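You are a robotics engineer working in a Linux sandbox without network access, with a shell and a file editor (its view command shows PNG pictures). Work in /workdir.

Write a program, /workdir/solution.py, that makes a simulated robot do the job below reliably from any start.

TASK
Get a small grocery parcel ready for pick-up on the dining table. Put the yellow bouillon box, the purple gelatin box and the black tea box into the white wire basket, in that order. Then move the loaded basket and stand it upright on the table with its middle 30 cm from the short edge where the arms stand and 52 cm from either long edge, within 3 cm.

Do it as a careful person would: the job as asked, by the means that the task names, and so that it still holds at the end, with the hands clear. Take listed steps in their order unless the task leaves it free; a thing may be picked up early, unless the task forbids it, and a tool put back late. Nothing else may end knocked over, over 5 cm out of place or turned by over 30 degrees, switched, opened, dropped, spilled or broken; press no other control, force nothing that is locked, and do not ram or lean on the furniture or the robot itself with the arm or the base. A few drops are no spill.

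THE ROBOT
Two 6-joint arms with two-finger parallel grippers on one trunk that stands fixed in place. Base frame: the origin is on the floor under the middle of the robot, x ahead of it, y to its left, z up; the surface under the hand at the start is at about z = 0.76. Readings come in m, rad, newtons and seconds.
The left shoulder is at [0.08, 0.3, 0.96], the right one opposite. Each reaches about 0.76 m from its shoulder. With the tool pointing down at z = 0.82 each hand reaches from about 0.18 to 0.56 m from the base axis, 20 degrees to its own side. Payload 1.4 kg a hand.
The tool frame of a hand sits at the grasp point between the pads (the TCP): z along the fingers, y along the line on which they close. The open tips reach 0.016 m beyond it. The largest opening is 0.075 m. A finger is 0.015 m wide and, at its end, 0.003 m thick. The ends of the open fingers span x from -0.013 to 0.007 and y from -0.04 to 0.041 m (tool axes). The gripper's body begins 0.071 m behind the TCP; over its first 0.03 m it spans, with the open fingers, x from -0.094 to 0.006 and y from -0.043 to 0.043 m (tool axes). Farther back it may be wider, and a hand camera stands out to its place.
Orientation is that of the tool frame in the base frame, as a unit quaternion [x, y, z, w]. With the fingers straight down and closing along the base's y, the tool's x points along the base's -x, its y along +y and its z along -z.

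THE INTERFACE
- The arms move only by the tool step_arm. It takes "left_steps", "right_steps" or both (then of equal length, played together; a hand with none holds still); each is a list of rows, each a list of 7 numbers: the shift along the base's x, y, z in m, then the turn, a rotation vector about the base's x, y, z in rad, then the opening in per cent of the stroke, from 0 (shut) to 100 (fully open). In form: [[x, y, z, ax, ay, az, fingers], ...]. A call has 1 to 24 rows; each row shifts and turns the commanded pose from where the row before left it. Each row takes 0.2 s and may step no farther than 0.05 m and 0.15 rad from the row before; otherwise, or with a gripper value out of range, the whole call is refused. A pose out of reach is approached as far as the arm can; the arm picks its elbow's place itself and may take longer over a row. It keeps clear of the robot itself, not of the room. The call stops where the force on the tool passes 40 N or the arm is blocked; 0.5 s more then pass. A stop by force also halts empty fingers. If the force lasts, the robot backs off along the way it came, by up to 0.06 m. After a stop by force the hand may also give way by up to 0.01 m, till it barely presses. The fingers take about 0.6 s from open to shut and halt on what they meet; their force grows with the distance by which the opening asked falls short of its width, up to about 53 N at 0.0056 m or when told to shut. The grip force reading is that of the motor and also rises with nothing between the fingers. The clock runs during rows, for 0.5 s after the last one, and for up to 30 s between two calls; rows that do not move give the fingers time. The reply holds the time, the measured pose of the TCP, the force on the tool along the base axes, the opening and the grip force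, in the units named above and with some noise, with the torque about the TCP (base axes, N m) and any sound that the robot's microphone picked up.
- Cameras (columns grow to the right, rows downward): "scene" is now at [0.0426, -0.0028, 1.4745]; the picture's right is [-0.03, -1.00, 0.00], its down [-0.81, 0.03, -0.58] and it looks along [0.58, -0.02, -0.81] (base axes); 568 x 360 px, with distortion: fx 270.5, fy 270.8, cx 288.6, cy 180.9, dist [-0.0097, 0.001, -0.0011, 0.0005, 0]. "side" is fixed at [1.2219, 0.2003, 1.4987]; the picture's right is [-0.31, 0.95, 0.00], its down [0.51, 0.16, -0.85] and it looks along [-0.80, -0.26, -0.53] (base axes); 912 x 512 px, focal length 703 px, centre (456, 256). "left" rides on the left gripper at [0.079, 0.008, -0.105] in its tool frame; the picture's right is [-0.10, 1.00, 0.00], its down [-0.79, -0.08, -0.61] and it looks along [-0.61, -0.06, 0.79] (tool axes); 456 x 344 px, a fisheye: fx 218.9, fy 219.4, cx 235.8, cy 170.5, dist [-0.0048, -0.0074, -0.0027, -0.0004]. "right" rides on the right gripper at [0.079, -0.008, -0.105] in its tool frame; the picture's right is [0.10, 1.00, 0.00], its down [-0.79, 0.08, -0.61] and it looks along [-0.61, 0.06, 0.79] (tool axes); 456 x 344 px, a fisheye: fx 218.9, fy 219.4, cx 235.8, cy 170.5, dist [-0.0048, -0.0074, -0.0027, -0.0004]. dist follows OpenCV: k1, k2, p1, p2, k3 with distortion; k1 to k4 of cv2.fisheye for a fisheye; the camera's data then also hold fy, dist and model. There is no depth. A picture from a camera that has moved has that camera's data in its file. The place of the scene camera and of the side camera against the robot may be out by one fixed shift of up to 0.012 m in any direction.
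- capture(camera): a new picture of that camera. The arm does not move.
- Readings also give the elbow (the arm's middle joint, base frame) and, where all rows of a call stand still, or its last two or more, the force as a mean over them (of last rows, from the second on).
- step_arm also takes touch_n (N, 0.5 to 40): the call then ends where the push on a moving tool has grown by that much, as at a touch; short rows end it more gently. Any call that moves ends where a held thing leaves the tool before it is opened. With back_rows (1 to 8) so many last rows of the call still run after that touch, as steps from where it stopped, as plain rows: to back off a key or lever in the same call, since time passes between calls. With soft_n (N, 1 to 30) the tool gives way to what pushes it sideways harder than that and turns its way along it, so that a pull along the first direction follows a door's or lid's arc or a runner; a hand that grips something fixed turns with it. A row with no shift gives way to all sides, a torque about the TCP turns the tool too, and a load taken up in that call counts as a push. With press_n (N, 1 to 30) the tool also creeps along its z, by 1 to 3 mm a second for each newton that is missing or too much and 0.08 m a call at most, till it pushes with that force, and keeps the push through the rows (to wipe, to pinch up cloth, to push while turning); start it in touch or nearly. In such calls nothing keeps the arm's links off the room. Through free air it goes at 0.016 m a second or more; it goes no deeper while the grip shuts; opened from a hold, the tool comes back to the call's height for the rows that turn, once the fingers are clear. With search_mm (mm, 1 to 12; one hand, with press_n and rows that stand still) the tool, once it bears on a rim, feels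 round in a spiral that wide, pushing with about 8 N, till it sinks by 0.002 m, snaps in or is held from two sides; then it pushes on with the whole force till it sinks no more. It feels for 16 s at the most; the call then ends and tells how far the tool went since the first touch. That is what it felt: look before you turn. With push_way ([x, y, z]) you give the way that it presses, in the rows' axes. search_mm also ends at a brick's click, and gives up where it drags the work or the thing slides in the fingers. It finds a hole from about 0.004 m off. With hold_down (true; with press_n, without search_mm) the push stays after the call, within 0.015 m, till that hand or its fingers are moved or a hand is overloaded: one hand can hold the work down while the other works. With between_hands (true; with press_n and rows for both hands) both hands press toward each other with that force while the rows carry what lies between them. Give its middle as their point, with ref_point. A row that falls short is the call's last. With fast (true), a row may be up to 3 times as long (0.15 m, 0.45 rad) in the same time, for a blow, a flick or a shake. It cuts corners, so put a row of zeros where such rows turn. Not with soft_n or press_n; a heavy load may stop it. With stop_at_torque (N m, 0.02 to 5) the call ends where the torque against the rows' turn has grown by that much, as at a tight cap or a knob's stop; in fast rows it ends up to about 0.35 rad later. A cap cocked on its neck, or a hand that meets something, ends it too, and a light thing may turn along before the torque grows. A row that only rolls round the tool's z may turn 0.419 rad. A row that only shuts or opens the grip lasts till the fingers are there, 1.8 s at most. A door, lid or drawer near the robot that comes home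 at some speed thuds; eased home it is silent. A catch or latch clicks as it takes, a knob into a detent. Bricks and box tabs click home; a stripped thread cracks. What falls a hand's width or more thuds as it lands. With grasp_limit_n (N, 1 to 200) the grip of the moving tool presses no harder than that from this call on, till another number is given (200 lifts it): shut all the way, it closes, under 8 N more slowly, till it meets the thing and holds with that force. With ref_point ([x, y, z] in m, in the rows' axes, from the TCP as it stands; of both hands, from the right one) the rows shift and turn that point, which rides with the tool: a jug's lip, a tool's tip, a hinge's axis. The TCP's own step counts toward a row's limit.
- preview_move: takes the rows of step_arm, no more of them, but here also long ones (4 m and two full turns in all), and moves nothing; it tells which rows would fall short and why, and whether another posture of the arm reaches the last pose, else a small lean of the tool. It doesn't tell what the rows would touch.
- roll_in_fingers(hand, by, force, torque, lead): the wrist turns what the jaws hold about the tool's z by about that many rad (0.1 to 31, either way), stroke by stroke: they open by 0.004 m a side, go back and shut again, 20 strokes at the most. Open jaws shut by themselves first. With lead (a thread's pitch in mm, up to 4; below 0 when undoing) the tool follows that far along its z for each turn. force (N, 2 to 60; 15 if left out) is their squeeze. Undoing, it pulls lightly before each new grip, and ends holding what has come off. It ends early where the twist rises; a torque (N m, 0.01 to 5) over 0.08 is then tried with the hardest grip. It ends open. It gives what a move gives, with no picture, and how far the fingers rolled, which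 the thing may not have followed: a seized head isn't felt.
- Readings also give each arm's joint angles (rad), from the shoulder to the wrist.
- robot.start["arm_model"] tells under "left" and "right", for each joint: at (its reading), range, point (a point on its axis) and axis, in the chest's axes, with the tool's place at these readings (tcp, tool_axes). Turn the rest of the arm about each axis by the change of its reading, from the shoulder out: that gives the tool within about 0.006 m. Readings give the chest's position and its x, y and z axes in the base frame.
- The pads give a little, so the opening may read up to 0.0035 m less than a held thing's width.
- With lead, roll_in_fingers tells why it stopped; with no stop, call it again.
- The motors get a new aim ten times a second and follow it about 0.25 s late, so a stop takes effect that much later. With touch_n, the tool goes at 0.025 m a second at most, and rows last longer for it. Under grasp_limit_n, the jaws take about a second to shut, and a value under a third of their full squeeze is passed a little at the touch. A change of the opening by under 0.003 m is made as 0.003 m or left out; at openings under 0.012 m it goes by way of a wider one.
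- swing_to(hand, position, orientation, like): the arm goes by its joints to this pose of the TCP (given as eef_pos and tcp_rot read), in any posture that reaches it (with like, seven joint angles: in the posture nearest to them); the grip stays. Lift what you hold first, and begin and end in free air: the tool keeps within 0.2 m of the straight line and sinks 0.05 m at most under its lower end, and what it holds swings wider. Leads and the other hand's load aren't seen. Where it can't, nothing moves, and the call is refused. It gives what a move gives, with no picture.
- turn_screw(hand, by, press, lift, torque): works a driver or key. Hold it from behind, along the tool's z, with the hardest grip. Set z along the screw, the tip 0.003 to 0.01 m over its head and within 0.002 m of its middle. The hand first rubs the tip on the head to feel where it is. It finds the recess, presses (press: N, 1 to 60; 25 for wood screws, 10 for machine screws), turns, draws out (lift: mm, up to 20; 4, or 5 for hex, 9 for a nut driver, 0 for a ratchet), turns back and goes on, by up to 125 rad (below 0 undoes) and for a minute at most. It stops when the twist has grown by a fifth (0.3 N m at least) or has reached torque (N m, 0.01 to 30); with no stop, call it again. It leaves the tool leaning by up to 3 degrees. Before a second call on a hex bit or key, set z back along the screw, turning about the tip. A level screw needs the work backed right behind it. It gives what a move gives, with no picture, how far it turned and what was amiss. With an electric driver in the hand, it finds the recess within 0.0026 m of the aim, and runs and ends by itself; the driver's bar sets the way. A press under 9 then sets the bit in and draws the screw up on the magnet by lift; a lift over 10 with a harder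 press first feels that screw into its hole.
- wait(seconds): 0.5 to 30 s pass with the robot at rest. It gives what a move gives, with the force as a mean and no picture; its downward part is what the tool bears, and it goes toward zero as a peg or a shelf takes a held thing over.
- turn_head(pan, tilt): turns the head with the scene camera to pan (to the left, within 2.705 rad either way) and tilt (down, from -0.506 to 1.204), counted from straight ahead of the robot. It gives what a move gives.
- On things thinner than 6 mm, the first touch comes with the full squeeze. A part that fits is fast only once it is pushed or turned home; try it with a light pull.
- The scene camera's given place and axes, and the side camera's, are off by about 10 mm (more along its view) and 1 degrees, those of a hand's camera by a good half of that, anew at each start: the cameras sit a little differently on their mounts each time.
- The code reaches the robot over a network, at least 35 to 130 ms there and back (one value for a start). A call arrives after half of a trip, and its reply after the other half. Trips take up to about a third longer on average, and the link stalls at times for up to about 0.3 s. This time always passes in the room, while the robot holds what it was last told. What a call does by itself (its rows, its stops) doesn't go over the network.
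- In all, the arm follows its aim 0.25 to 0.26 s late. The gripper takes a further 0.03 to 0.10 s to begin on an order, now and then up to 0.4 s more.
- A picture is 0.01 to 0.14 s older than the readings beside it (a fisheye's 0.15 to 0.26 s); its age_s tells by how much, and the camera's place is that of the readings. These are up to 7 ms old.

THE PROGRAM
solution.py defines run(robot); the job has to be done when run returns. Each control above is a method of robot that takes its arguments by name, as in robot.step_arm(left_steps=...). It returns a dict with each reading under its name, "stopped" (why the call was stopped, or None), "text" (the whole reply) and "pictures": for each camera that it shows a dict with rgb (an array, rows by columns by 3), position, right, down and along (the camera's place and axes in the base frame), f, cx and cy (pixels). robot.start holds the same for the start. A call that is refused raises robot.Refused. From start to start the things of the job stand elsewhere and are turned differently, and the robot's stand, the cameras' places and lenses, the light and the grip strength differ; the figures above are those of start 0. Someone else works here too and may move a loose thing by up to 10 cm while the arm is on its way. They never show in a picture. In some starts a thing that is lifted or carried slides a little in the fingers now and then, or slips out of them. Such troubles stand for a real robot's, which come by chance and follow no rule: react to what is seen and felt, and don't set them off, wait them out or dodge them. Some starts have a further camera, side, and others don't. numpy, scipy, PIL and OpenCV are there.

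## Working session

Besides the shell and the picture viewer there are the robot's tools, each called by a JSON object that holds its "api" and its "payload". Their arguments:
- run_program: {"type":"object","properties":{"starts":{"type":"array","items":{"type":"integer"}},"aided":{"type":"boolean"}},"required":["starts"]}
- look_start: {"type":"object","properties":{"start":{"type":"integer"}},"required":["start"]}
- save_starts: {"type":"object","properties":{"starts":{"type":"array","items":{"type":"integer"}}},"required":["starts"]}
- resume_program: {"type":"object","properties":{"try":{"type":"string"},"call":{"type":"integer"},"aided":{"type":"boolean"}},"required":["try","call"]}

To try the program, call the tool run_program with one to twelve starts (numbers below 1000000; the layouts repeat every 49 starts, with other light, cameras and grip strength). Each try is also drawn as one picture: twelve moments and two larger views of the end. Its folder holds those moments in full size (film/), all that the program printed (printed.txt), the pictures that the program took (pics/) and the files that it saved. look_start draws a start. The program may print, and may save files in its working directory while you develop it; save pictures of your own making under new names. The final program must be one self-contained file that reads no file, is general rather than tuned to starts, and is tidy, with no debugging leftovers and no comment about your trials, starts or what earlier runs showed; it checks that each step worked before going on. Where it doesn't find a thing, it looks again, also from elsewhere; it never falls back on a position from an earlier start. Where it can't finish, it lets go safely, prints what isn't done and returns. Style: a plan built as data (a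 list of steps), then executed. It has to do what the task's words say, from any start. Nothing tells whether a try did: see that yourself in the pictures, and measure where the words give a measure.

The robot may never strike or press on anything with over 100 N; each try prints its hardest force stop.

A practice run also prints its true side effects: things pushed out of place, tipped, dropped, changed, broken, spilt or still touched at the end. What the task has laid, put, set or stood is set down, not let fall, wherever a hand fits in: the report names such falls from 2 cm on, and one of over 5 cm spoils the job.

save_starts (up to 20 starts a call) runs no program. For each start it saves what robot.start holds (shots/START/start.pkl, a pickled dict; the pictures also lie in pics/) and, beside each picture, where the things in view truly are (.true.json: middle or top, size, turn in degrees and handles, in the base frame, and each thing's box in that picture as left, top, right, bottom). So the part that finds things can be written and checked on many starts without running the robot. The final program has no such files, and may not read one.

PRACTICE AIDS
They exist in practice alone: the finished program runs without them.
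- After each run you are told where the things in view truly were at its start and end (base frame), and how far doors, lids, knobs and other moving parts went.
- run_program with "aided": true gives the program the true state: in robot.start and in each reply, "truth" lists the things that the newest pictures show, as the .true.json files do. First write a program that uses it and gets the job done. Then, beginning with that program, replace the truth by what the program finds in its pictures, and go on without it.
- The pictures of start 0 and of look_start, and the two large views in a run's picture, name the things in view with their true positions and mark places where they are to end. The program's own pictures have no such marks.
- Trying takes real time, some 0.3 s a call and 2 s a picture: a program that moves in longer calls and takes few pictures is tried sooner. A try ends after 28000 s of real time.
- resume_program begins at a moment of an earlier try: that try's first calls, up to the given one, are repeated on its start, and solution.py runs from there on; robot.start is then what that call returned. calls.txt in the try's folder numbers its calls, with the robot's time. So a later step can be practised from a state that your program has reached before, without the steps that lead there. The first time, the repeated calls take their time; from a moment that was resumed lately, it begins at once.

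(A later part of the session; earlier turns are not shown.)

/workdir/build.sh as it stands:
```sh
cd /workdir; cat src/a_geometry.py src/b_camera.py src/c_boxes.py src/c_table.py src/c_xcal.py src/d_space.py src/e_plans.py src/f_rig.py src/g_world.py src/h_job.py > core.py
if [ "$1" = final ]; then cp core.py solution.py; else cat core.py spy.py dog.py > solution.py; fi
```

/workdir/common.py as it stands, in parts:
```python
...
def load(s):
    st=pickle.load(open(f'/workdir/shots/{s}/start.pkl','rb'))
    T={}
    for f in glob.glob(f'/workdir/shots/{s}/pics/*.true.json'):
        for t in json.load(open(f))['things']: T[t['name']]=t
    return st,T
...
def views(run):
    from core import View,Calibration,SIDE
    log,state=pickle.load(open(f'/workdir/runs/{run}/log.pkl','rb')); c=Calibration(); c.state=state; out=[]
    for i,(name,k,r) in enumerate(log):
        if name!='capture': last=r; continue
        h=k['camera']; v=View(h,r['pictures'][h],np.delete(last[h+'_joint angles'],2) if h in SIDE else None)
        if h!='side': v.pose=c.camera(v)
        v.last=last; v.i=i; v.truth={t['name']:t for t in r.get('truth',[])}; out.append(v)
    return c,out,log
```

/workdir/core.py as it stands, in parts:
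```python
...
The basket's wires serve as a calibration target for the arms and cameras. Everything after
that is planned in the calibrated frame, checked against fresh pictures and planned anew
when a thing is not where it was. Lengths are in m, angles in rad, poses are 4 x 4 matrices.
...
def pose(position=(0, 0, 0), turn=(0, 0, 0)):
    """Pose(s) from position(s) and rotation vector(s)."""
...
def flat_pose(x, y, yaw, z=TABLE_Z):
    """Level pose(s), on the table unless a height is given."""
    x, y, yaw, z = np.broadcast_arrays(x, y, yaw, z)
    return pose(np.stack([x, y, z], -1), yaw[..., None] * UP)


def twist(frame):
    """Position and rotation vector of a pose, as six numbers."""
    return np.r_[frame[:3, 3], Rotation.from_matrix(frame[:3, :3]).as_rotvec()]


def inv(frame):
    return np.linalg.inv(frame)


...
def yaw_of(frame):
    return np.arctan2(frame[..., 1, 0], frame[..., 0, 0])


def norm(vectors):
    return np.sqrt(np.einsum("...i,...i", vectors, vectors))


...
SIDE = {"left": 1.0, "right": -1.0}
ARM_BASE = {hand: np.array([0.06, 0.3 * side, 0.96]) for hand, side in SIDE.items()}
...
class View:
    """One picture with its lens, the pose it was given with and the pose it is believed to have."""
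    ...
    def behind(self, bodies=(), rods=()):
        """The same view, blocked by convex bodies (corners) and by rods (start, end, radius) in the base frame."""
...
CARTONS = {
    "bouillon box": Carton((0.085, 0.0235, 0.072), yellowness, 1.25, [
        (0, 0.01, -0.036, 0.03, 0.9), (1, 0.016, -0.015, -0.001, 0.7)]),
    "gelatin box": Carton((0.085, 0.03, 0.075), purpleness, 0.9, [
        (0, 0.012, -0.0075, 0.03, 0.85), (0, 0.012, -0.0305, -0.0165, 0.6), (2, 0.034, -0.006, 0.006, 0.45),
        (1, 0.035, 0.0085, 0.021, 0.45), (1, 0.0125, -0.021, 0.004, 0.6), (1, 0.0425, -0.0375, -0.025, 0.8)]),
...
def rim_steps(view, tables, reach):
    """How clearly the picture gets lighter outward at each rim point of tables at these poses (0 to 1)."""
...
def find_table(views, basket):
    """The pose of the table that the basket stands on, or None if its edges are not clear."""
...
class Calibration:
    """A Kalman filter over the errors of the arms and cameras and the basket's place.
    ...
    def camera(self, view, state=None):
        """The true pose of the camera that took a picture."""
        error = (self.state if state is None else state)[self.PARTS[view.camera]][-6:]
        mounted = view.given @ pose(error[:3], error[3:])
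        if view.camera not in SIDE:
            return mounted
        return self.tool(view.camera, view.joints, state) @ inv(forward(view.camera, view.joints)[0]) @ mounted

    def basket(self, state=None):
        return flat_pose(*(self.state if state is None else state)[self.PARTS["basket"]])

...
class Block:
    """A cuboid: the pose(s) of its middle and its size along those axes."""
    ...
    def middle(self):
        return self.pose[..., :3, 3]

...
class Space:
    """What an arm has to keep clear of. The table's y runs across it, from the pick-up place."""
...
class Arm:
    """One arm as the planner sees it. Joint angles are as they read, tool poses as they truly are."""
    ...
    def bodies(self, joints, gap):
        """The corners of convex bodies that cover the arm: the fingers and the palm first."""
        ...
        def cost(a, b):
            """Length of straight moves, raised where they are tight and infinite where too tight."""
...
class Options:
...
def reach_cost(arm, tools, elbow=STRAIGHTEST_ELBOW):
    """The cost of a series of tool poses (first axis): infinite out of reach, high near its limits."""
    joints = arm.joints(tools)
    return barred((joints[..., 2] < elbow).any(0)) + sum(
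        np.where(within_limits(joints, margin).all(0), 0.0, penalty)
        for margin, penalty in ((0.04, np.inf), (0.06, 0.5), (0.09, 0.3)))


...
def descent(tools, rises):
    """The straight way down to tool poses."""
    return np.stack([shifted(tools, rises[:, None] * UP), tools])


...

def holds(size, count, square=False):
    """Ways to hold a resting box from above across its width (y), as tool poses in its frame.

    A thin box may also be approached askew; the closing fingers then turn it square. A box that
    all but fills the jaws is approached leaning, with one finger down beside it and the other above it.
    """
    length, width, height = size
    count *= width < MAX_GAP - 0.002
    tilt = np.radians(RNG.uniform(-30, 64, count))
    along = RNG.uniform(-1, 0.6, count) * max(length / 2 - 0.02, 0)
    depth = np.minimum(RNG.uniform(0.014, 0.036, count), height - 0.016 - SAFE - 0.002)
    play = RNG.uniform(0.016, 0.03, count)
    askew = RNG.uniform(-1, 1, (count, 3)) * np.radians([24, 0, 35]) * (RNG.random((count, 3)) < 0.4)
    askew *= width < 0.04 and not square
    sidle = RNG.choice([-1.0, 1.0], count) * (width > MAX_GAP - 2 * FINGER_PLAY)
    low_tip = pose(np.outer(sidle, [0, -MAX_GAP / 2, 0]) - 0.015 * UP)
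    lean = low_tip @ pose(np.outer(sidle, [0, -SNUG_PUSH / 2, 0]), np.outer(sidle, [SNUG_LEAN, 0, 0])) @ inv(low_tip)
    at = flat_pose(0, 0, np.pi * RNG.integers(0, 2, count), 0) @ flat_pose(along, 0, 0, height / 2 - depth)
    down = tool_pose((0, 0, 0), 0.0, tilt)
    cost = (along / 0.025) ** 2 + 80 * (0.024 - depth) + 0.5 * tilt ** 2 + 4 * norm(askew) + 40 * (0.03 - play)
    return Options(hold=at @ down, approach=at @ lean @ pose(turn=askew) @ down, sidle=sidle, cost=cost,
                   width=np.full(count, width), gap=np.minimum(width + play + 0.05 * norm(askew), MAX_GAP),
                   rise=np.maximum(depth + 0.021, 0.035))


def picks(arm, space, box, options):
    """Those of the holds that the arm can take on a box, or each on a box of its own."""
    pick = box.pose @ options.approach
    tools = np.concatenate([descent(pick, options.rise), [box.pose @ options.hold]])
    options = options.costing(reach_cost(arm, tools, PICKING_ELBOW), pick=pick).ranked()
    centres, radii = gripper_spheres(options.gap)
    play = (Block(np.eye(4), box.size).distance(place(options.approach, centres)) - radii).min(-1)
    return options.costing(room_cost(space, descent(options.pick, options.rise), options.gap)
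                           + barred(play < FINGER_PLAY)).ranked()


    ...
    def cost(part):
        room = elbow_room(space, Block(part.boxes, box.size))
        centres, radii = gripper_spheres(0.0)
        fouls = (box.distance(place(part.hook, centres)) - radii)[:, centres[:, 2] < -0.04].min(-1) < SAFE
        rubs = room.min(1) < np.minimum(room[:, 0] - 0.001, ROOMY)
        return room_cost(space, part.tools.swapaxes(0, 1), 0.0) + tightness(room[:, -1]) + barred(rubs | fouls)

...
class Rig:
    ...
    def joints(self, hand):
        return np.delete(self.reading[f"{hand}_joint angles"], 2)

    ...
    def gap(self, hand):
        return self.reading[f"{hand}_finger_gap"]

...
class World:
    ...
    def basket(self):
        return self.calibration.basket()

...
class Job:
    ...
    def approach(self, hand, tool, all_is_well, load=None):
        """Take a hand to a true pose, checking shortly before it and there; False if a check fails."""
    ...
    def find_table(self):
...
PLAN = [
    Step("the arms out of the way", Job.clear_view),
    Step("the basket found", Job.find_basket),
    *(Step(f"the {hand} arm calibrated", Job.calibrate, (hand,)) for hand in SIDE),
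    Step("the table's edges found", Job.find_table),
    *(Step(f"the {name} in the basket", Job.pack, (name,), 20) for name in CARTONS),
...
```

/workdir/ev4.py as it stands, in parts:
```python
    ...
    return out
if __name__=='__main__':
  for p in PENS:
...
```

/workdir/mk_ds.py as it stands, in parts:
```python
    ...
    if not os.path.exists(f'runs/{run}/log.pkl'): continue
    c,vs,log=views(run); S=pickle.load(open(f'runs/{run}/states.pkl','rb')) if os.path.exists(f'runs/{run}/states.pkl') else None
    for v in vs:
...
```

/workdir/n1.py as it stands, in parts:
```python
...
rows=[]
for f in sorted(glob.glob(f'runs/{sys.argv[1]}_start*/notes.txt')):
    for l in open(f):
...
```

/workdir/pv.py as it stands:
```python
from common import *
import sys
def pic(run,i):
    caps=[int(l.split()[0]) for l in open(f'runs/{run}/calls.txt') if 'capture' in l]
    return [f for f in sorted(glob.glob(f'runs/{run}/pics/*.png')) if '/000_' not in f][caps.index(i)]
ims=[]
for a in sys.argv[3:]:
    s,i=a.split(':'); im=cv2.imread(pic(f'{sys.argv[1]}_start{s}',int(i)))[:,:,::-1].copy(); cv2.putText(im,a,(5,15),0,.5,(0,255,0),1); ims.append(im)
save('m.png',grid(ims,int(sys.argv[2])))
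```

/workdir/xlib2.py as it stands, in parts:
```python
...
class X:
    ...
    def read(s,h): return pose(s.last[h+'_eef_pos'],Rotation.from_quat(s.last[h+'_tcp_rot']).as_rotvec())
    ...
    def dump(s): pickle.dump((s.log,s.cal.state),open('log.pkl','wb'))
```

View /workdir/v/m.png

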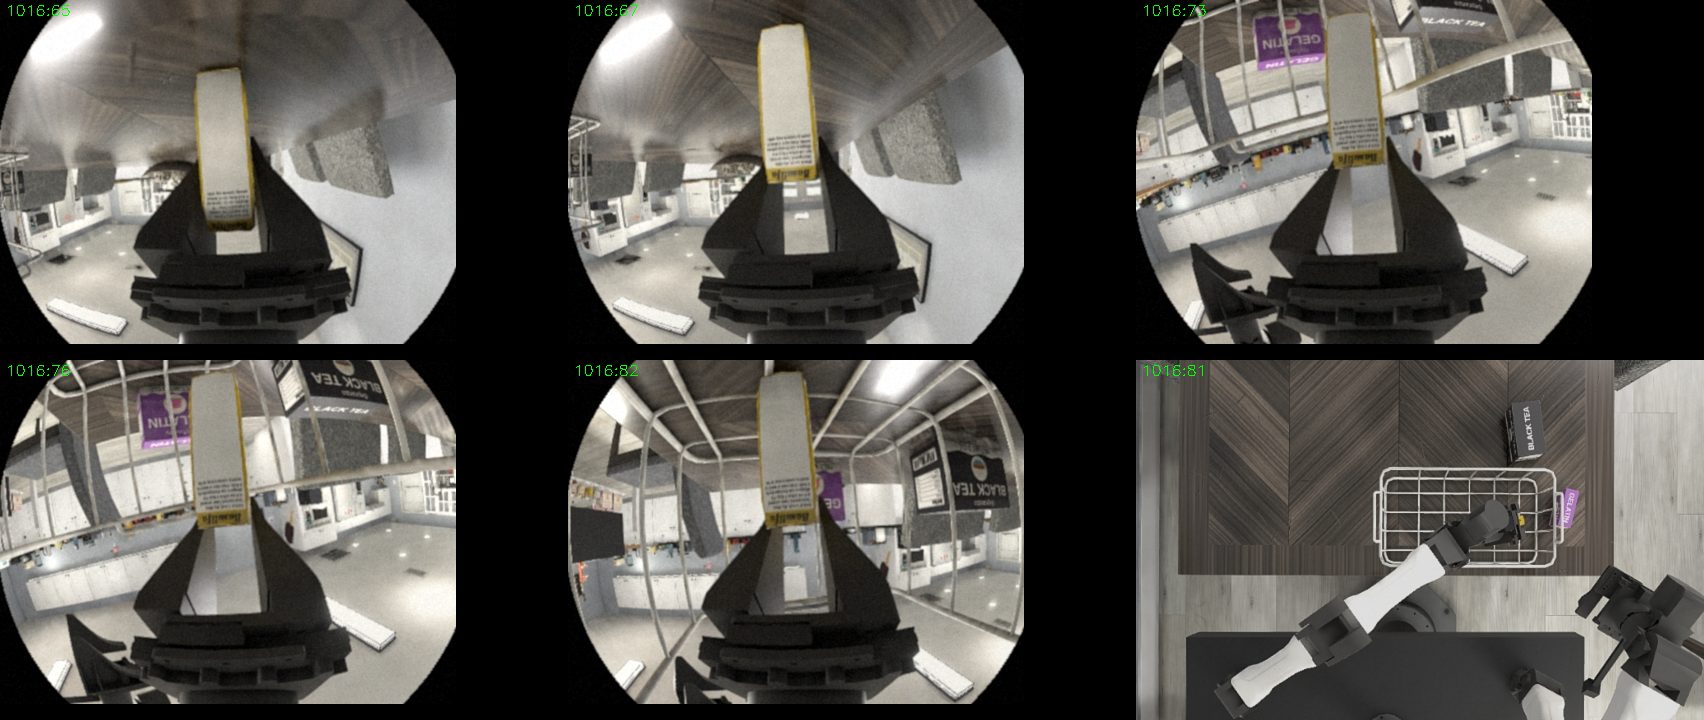

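```bash
cd /workdir && cat > t35.py <<'E'
from common import *
from core import *
import core
c=Calibration(); arms=[Arm(h,c) for h in SIDE]
src=open('src/e_plans.py').read(); h=src[src.index('def holds'):src.index('def picks')]
for name,rep in (('now',{}),('roll40',{'[24, 0, 35]':'[40, 0, 35]'}),('roll40 d10',{'[24, 0, 35]':'[40, 0, 35]','0.014, 0.036':'0.01, 0.036'}),('roll50',{'[24, 0, 35]':'[50, 0, 35]'})):
  t=h
  for a,b in rep.items(): t=t.replace(a,b)
  exec(t,core.__dict__)
  print(name)
  for s in (29,34,42,12):
    T=load(s)[1]; t=T['bouillon box']; n='bouillon box'
    sp=Space(flat_pose(.62,-.02,0) if s%49!=12 else flat_pose(.58,-.184,-np.pi/4),None,[])
    b=Block(flat_pose(*t['centre'][:2],np.radians(t['yaw']),t['centre'][2]),CARTONS[n].size)
    for e in (0.5,.78):
        core.PICKING_ELBOW=e; H=core.holds(b.size,40000); a=arms[0]
        pick=b.pose@H.approach
        r1=np.isfinite(reach_cost(a,descent(pick,H.rise),e)); r2=np.isfinite(reach_cost(a,(b.pose@H.hold)[None],e))
        P=picks(a,sp,b,H)
        print('  ',s,t['centre'],t['yaw'],'r',norm(b.middle[:2]-ARM_BASE['left'][:2]).round(3),e,'approach ok',r1.sum(),'hold ok',r2.sum(),'picks',len(P), (np.degrees(twist(inv(P.hold[0])@P.approach[0])[3:]).round(),P.cost[0].round(1)) if len(P) else '')
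E
timeout 300 python3 t35.py; cat > e8.py <<'E'

PLAN[:]=PLAN[:6]
E
sh build.sh && cat core.py spy.py e8.py dog.py > solution.py
```

```text
now
   29 [0.598, 0.437, 0.796] -80.0 r 0.555 0.5 approach ok 4265 hold ok 0 picks 0 
   29 [0.598, 0.437, 0.796] -80.0 r 0.555 0.78 approach ok 3327 hold ok 0 picks 0 
   34 [0.587, 0.365, 0.796] 101.0 r 0.531 0.5 approach ok 6897 hold ok 0 picks 0 
   34 [0.587, 0.365, 0.796] 101.0 r 0.531 0.78 approach ok 5777 hold ok 0 picks 0 
   42 [0.568, 0.492, 0.796] -71.0 r 0.543 0.5 approach ok 5566 hold ok 0 picks 0 
   42 [0.568, 0.492, 0.796] -71.0 r 0.543 0.78 approach ok 4388 hold ok 0 picks 0 
   12 [0.757, 0.31, 0.796] -24.0 r 0.697 0.5 approach ok 947 hold ok 1073 picks 386 (array([ 0., -0.,  0.]), np.float64(1.6))
   12 [0.757, 0.31, 0.796] -24.0 r 0.697 0.78 approach ok 521 hold ok 540 picks 133 (array([0., 0., 0.]), np.float64(1.9))
roll40
   29 [0.598, 0.437, 0.796] -80.0 r 0.555 0.5 approach ok 5631 hold ok 0 picks 0 
   29 [0.598, 0.437, 0.796] -80.0 r 0.555 0.78 approach ok 4938 hold ok 0 picks 0 
   34 [0.587, 0.365, 0.796] 101.0 r 0.531 0.5 approach ok 7692 hold ok 0 picks 0 
   34 [0.587, 0.365, 0.796] 101.0 r 0.531 0.78 approach ok 6759 hold ok 0 picks 0 
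   42 [0.568, 0.492, 0.796] -71.0 r 0.543 0.5 approach ok 6670 hold ok 0 picks 0 
   42 [0.568, 0.492, 0.796] -71.0 r 0.543 0.78 approach ok 5732 hold ok 0 picks 0 
   12 [0.757, 0.31, 0.796] -24.0 r 0.697 0.5 approach ok 1125 hold ok 1132 picks 383 (array([0., 0., 0.]), np.float64(1.6))
   12 [0.757, 0.31, 0.796] -24.0 r 0.697 0.78 approach ok 686 hold ok 559 picks 142 (array([ 0., -0.,  0.]), np.float64(1.8))
roll40 d10
   29 [0.598, 0.437, 0.796] -80.0 r 0.555 0.5 approach ok 5659 hold ok 0 picks 0 
   29 [0.598, 0.437, 0.796] -80.0 r 0.555 0.78 approach ok 4905 hold ok 0 picks 0 
   34 [0.587, 0.365, 0.796] 101.0 r 0.531 0.5 approach ok 7701 hold ok 0 picks 0 
   34 [0.587, 0.365, 0.796] 101.0 r 0.531 0.78 approach ok 6758 hold ok 0 picks 0 
   42 [0.568, 0.492, 0.796] -71.0 r 0.543 0.5 approach ok 6608 hold ok 0 picks 0 
   42 [0.568, 0.492, 0.796] -71.0 r 0.543 0.78 approach ok 5780 hold ok 0 picks 0 
   12 [0.757, 0.31, 0.796] -24.0 r 0.697 0.5 approach ok 1121 hold ok 1095 picks 422 (array([0., 0., 0.]), np.float64(1.7))
   12 [0.757, 0.31, 0.796] -24.0 r 0.697 0.78 approach ok 648 hold ok 513 picks 171 (array([ 0., -0.,  0.]), np.float64(2.0))
roll50
   29 [0.598, 0.437, 0.796] -80.0 r 0.555 0.5 approach ok 5990 hold ok 0 picks 0 
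   29 [0.598, 0.437, 0.796] -80.0 r 0.555 0.78 approach ok 5479 hold ok 0 picks 0 
   34 [0.587, 0.365, 0.796] 101.0 r 0.531 0.5 approach ok 7823 hold ok 0 picks 0 
   34 [0.587, 0.365, 0.796] 101.0 r 0.531 0.78 approach ok 7113 hold ok 0 picks 0 
   42 [0.568, 0.492, 0.796] -71.0 r 0.543 0.5 approach ok 6927 hold ok 0 picks 0 
   42 [0.568, 0.492, 0.796] -71.0 r 0.543 0.78 approach ok 6184 hold ok 0 picks 0 
   12 [0.757, 0.31, 0.796] -24.0 r 0.697 0.5 approach ok 1206 hold ok 1109 picks 374 (array([0., 0., 0.]), np.float64(1.6))
   12 [0.757, 0.31, 0.796] -24.0 r 0.697 0.78 approach ok 775 hold ok 538 picks 140 (array([0., 0., 0.]), np.float64(1.9))
```

{"api": "run_program", "payload": {"starts": [1016,1026], "aided": true}}

```text
start 1016: the program ran to its end; ended at 175 s after 88 calls; force stops 0; side effects: none; picture: runs/022_start1016/film.png
truly, at the start (base frame, m): bouillon box middle [0.441, 0.308, 0.796], turned -178.0 degrees; chest basket top [0.421, -0.169, 0.766], turned 0.0 degrees; box of gelatin middle [0.448, -0.404, 0.797], turned 167.0 degrees; box of black tea middle [0.626, -0.314, 0.797], turned 8.0 degrees; freezer basket middle [0.421, -0.169, 0.845], turned 0.0 degrees
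truly, at the end (base frame, m): bouillon box middle [0.457, -0.206, 0.802], turned 120.0 degrees; chest basket top [0.421, -0.169, 0.766], turned 0.0 degrees; box of gelatin middle [0.448, -0.404, 0.797], turned 167.0 degrees; box of black tea middle [0.626, -0.314, 0.797], turned 8.0 degrees; freezer basket middle [0.421, -0.169, 0.845], turned 0.0 degrees; dining table top [1.31, -0.02, 0.76], turned -90.0 degrees
Done: the three boxes are in the basket, and it stands at the pick-up place.
88 table (0.596,-0.023,0.760,-0) basket (0.424,-0.169,0.760,-0) packed ['bou'] cpu 23

start 1026: the program ran to its end; ended at 329 s after 167 calls; force stops 0; side effects: none; picture: runs/022_start1026/film.png
truly, at the start (base frame, m): bouillon box middle [0.541, 0.144, 0.796], turned -142.0 degrees; chest basket top [0.485, -0.15, 0.766], turned 0.0 degrees; box of gelatin middle [0.448, -0.536, 0.797], turned 3.0 degrees; box of black tea middle [0.464, -0.439, 0.797], turned 83.0 degrees; freezer basket middle [0.485, -0.15, 0.845], turned 0.0 degrees; dining table top [1.36, -0.07, 0.76], turned -90.0 degrees
truly, at the end (base frame, m): bouillon box middle [0.538, -0.247, 0.778], turned 103.0 degrees; chest basket top [0.485, -0.15, 0.766], turned 0.0 degrees; box of gelatin middle [0.448, -0.536, 0.797], turned 3.0 degrees; box of black tea middle [0.464, -0.439, 0.797], turned 83.0 degrees; freezer basket middle [0.485, -0.15, 0.845], turned 0.0 degrees; dining table top [1.36, -0.07, 0.76], turned -90.0 degrees
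the bouillon box in the basket: stopped in row 5 (right hand): the held thing left the tool; the commanded pose is now the measured one
158   ! heard: thud
the bouillon box in the basket: stopped in row 8 (right hand): the held thing left the tool; the commanded pose is now the measured one
Done: the three boxes are in the basket, and it stands at the pick-up place.
167 table (0.644,-0.074,0.760,0) basket (0.487,-0.152,0.760,0) packed ['bou'] cpu 51
```

```bash
cd /workdir && grep -E "TRANSFER|CARRY|TROUBLE|PUT|SLID|held|WAYOUT|LETGO|FAIL|SEARCH" runs/022_start*/notes.txt | sed 's#runs/022_start##;s#/notes.txt##' | cut -c1-170; cat > t36.py <<'E'
from common import *
from core import *
from multiprocessing import Pool
import sys
def data(run):
    log,state=pickle.load(open(f'runs/{run}/log.pkl','rb')); st=pickle.load(open(f'runs/{run}/states.pkl','rb'))
    notes=open(f'runs/{run}/notes.txt').read().split('\n')
    first=[int(l.split()[0]) for l in notes if 'SEARCH' in l][0]
    c=Calibration(); out=[]; T={t['name']:t for t in log[0][2].get('truth',[])}; last=log[0][2]
    for i,(name,k,r) in enumerate(log[:first]):
        if name!='capture': last=r; continue
        h=k['camera']; T.update({t['name']:t for t in r.get('truth',[])})
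        out.append((h,r['pictures'][h],{x:np.delete(last[x+'_joint angles'],2) for x in SIDE},{x:last[x+'_finger_gap'] for x in SIDE}))
    for _,_,r in log:
        for t in r.get('truth',[]):
            if t['name']=='dining table': T[t['name']]=t
    return dict(run=run,pics=out,state=st[max(k for k in st if k<first)],table=T.get('dining table'))
def tviews(d):
    c=Calibration(); c.state=d['state']; V=[]
    hands=[p for p in d['pics'] if p[0] in SIDE][:14]; scene=[p for p in d['pics'] if p[0]=='scene'][-1]
    for h,pic,J,G in [scene]+hands:
        v=View(h,pic,J.get(h)); v.pose=c.camera(v)
        V.append(v.behind([b for x in SIDE for b in Arm(x,c).bodies(J[x],G[x])[:3 if x==h else None]]))
    return V,c.basket()
if __name__=='__main__':
    D=[]
    for f in sorted(glob.glob('runs/0[12]*/states.pkl')):
        run=f.split('/')[1]
        if int(run[:3])<15: continue
        try: D.append(data(run))
        except Exception as e: print(run,repr(e))
    pickle.dump(D,open('/tmp/tab.pkl','wb')); print(len(D),D[-1]['table'])
    for d in D:
        V,B=tviews(d); T=find_table(V,B)
        if T is None: print(d['run'],'none'); continue
        s=sum(rim_steps(v,T[None],.005) for v in V)[0]; cl=s>.6; t=d['table']
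        print(d['run'],cl[:40].sum(),cl[40::2].sum(),cl[41::2].sum(),T[:2,3].round(3),np.degrees(yaw_of(T)).round(1),t and (t.get('top') or t.get('centre')))
E
timeout 550 python3 t36.py
```

```text
1016:43   SEARCH scene bou (0.446,0.307,0.796,2) [0.085 0.024 0.072] true(0.441,0.308,0.796,-178) t0
1016:45   SEARCH scene gel (0.449,-0.405,0.797,166) [0.085 0.03  0.075] true(0.448,-0.404,0.797,167) t0
1016:48   SEARCH scene tea (0.629,-0.317,0.797,8) [0.12  0.065 0.075] true(0.626,-0.314,0.797,8) t0
1016:53 TRANSFER bou left c7.8 tilt 47 rise 55 askew [ 0. -0.  0.] (0.459,-0.206,0.802,-60)
1016:68   held bou off0 depth 34 (0.439,0.307,0.846,1) true(0.436,0.307,0.845,-178) t1
1016:73   held bou off0 depth 34 (0.449,-0.193,0.967,-58) true(0.445,-0.192,0.963,122) t9
1016:78   held bou off0 depth 34 (0.458,-0.206,0.855,-60) true(0.455,-0.205,0.85,120) t1
1016:83 PUT (0.459,-0.206,0.802,-60)
1026:42   SEARCH scene bou (0.542,0.142,0.796,39) [0.085 0.024 0.072] true(0.541,0.144,0.796,-142) t0
1026:44   SEARCH scene gel (0.437,-0.559,0.802,140) [0.075 0.03  0.085] true(0.448,-0.536,0.797,3) t0
1026:47   sight right gel  q0.04 l0.20 s0.22 v1.00 exp (0.437,-0.559,0.802,140) got (0.439,-0.545,0.794,-168)  true(0.448,-0.536,0.797,3) t0 FAIL
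1026:47   SEARCH right gel (0.444,-0.539,0.797,4) [0.085 0.03  0.075] true(0.448,-0.536,0.797,3) t0
1026:49   SEARCH scene tea (0.435,-0.398,0.797,84) [0.12  0.065 0.075] true(0.464,-0.439,0.797,83) t0
1026:51   sight right tea  q0.11 l0.45 s0.23 v1.00 exp (0.435,-0.398,0.797,84) got (0.437,-0.441,0.781,84)  true(0.464,-0.439,0.797,83) t0 FAIL
1026:51   SEARCH right tea (0.467,-0.443,0.797,84) [0.12  0.065 0.075] true(0.464,-0.439,0.797,83) t0
1026:56 TRANSFER bou right c4.1 tilt 50 rise 56 askew [10. -0.  7.] (0.471,-0.252,0.802,-75)
1026:80   held LOST
1026:80 SLID
1026:80 LETGO
1026:93 TRANSFER bou right c3.1 tilt 46 rise 51 askew [0. 0. 0.] (0.487,-0.266,0.802,-70)
1026:116   held bou off1 depth 30 (0.535,0.133,0.827,25) true(0.53,0.131,0.825,-154) t3
1026:117 TROUBLE stopped in row 5 (right hand): the held thing left the tool; the commanded pose is now the measured one
1026:117 LETGO
1026:127 TRANSFER bou right c3.2 tilt 42 rise 53 askew [0. 0. 0.] (0.471,-0.258,0.802,-81)
1026:152   held bou off0 depth 32 (0.547,0.136,0.839,24) true(0.544,0.134,0.843,-156) t2
1026:157   held bou off8 depth 27 (0.522,-0.235,0.954,-81) true(0.515,-0.234,0.968,99) t17
1026:158 TROUBLE stopped in row 8 (right hand): the held thing left the tool; the commanded pose is now the measured one
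1026:158 LETGO
1026:165   sight scene bou  q-0.01 l-0.06 s0.22 v0.77 exp (0.476,-0.256,0.802,-81) got (0.474,-0.253,0.802,-74)  true(0.538,-0.247,0.778,103) t90 FAIL
1026:165   SEARCH scene bou (0.476,-0.256,0.802,-81) [0.085 0.024 0.072] true(0.538,-0.247,0.778,103) t90
27 {'name': 'dining table', 'top': [1.36, -0.07, 0.76], 'size': [0.94, 1.94], 'yaw': -90.0}
015_start0 39 12 14 [ 0.643 -0.068] 0.4 [1.36, -0.07, 0.76]
015_start11 40 13 20 [0.644 0.027] -0.4 [1.36, 0.03, 0.76]
015_start12 35 0 17 [ 0.58  -0.186] -45.2 [1.089, -0.693, 0.76]
015_start3 40 11 19 [ 0.644 -0.023] -0.0 [1.36, -0.02, 0.76]
015_start32 40 10 16 [ 0.645 -0.073] 0.1 [1.36, -0.07, 0.76]
015_start5 40 13 17 [ 0.694 -0.021] -0.2 [1.41, -0.02, 0.76]
015_start7 40 13 15 [ 0.694 -0.077] -0.0 [1.41, -0.07, 0.76]
015_start8 40 15 20 [ 0.595 -0.02 ] 0.2 [1.31, -0.02, 0.76]
017_start13 40 11 20 [0.694 0.028] -0.0 [1.41, 0.03, 0.76]
017_start14 40 11 11 [ 0.643 -0.013] 0.5 [1.36, -0.02, 0.76]
017_start24 40 12 15 [ 0.644 -0.019] -0.1 [1.36, -0.02, 0.76]
017_start35 40 11 10 [ 0.643 -0.026] -0.3 [1.36, -0.02, 0.76]
017_start41 39 12 16 [ 0.692 -0.019] -0.2 [1.41, -0.02, 0.76]
017_start6 40 13 3 [ 0.69  -0.014] 0.6 [1.41, -0.02, 0.76]
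017_start7 40 13 10 [ 0.693 -0.076] -0.2 [1.41, -0.07, 0.76]
017_start9 38 12 18 [ 0.643 -0.019] 0.4 [1.36, -0.02, 0.76]
019_start1008 40 11 20 [0.694 0.027] 0.4 [1.41, 0.03, 0.76]
019_start995 40 11 14 [ 0.644 -0.021] 0.1 [1.36, -0.02, 0.76]
019_start997 40 10 11 [ 0.643 -0.02 ] 0.1 [1.36, -0.02, 0.76]
019_start998 39 10 20 [ 0.694 -0.021] 0.2 [1.41, -0.02, 0.76]
020_start0 39 11 12 [ 0.643 -0.069] 0.1 [1.36, -0.07, 0.76]
020_start1 40 10 17 [0.644 0.024] 0.2 [1.36, 0.03, 0.76]
020_start2 36 14 12 [ 0.647 -0.064] 0.2 [1.36, -0.07, 0.76]
020_start3 40 11 19 [ 0.644 -0.024] -0.3 [1.36, -0.02, 0.76]
020_start4 40 13 18 [ 0.691 -0.02 ] 0.1 [1.41, -0.02, 0.76]
022_start1016 40 12 13 [ 0.596 -0.021] -0.3 [1.31, -0.02, 0.76]
022_start1026 40 7 12 [ 0.645 -0.073] 0.3 [1.36, -0.07, 0.76]
```

```bash
cd /workdir && grep -vE " at [lr] " runs/022_start1026/notes.txt | sed -n '/^7[4-9] /p;/^8[0-9] /p;/^1[56][0-9] /p' | cut -c1-180; python3 pv.py 022 3 1026:78 1026:80 1026:114 1026:116 1026:165 1026:167; cat > t37.py <<'E'
from t36 import *
D=pickle.load(open('/tmp/tab.pkl','rb'))
def one(d):
    V,B=tviews(d); T=find_table(V,B)
    if T is None: return d['run'],'none'
    dy=np.r_[0,np.arange(.02,.3,.004),-np.arange(.02,.3,.004)]
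    s=sum(rim_steps(v,T@flat_pose(0,dy,0,0),.005) for v in V)[:,40:]
    cl=(s>.6).sum(1); sc=s.sum(1)
    return d['run'],int(cl[0]),int(cl[1:].max()),round(float(sc[0]),1),round(float(sc[1:].max()),1),dy[1+sc[1:].argmax()].round(3).item()
for r in Pool(2).map(one,D): print(r)
E
OMP_NUM_THREADS=1 timeout 300 python3 t37.py
```

```text
77    fingers [('r', 0.0242, 3.7)]
78  look right False (0.485,-0.152,0.760,0) true(0.485,-0.15,0.845,0) t0
80  look right False (0.485,-0.152,0.760,0) true(0.485,-0.15,0.845,0) t0
80   held LOST
80 SLID
80 LETGO
80    lower [-24.7]
84    lowered [-18.4]
85    fingers [('r', 0.0406, 19.9)]
150  look right False (0.486,-0.152,0.760,0) true(0.485,-0.15,0.845,0) t0
152  look right False (0.486,-0.152,0.760,0) true(0.485,-0.15,0.845,0) t0
152   held bou off0 depth 32 (0.547,0.136,0.839,24) true(0.544,0.134,0.843,-156) t2
156  look scene True (0.487,-0.152,0.760,0) true(0.485,-0.15,0.845,0) t0
157  look right True (0.486,-0.152,0.760,0) true(0.485,-0.15,0.845,0) t0
157   held bou off8 depth 27 (0.522,-0.235,0.954,-81) true(0.515,-0.234,0.968,99) t17
158   ! heard: thud
158 TROUBLE stopped in row 8 (right hand): the held thing left the tool; the commanded pose is now the measured one
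158 LETGO
159    fingers [('r', 0.04, 0.0)]
161  look scene True (0.487,-0.152,0.760,0) true(0.485,-0.15,0.845,0) t0
165  look scene True (0.487,-0.152,0.760,0) true(0.485,-0.15,0.845,0) t0
165   sight scene bou  q-0.01 l-0.06 s0.22 v0.77 exp (0.476,-0.256,0.802,-81) got (0.474,-0.253,0.802,-74)  true(0.538,-0.247,0.778,103) t90 FAIL
165   sight scene gel  q0.21 l0.40 s0.53 v0.76 exp (0.441,-0.537,0.797,3) got (0.451,-0.538,0.798,4) d10 true(0.448,-0.536,0.797,3) t0 
165   sight scene tea  q0.48 l0.79 s0.62 v0.91 exp (0.464,-0.443,0.797,84) got (0.467,-0.441,0.798,83) d5 true(0.464,-0.439,0.797,83) t0 
165     search scene q0.10 (0.534,-0.234,0.801,107)
165     search scene q0.16 (0.525,-0.247,0.802,74)
165     search scene q0.31 (0.543,-0.252,0.778,102)
165     search scene q0.18 (0.519,-0.225,0.809,156)
165   SEARCH scene bou (0.476,-0.256,0.802,-81) [0.085 0.024 0.072] true(0.538,-0.247,0.778,103) t90
167  look right True (0.487,-0.152,0.760,0) true(0.485,-0.15,0.845,0) t0
167   sight right bou  q0.27 l0.60 s0.45 v1.00 exp (0.477,-0.256,0.802,-81) got (0.539,-0.245,0.796,-78) d66 true(0.538,-0.247,0.778,103) t90 
167 table (0.644,-0.074,0.760,0) basket (0.487,-0.152,0.760,0) packed ['bou'] cpu 51
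('015_start0', 26, 12, 49.8, 28.0, -0.272)
('015_start11', 33, 15, 61.5, 38.1, -0.232)
('015_start12', 17, 12, 35.9, 42.0, -0.24)
('015_start3', 30, 13, 49.0, 24.6, -0.292)
('015_start32', 24, 13, 58.1, 30.9, -0.276)
('015_start5', 30, 12, 44.4, 15.9, 0.244)
('015_start7', 26, 13, 35.5, 17.1, -0.128)
('015_start8', 35, 10, 65.8, 22.9, -0.276)
('017_start13', 30, 13, 39.0, 12.7, 0.02)
('017_start14', 25, 12, 35.4, 30.3, 0.296)
('017_start24', 27, 14, 55.5, 39.8, 0.224)
('017_start35', 21, 14, 26.3, 29.2, 0.228)
('017_start41', 27, 12, 46.8, 20.9, 0.204)
('017_start6', 'none')
('017_start7', 24, 11, 28.2, 12.7, -0.248)
('017_start9', 28, 17, 45.4, 37.6, -0.196)
('019_start1008', 31, 14, 58.6, 21.2, 0.22)
('019_start995', 24, 15, 35.1, 33.3, -0.236)
('019_start997', 21, 13, 29.8, 14.8, -0.088)
('019_start998', 30, 18, 37.6, 15.6, -0.236)
('020_start0', 23, 12, 47.6, 30.4, -0.276)
('020_start1', 27, 16, 45.5, 37.2, -0.236)
('020_start2', 25, 18, 37.4, 42.6, -0.248)
('020_start3', 30, 12, 50.1, 25.1, -0.296)
('020_start4', 33, 11, 48.8, 18.2, 0.096)
('022_start1016', 22, 16, 49.6, 33.1, 0.232)
('022_start1026', 20, 12, 23.5, 20.3, 0.268)
```

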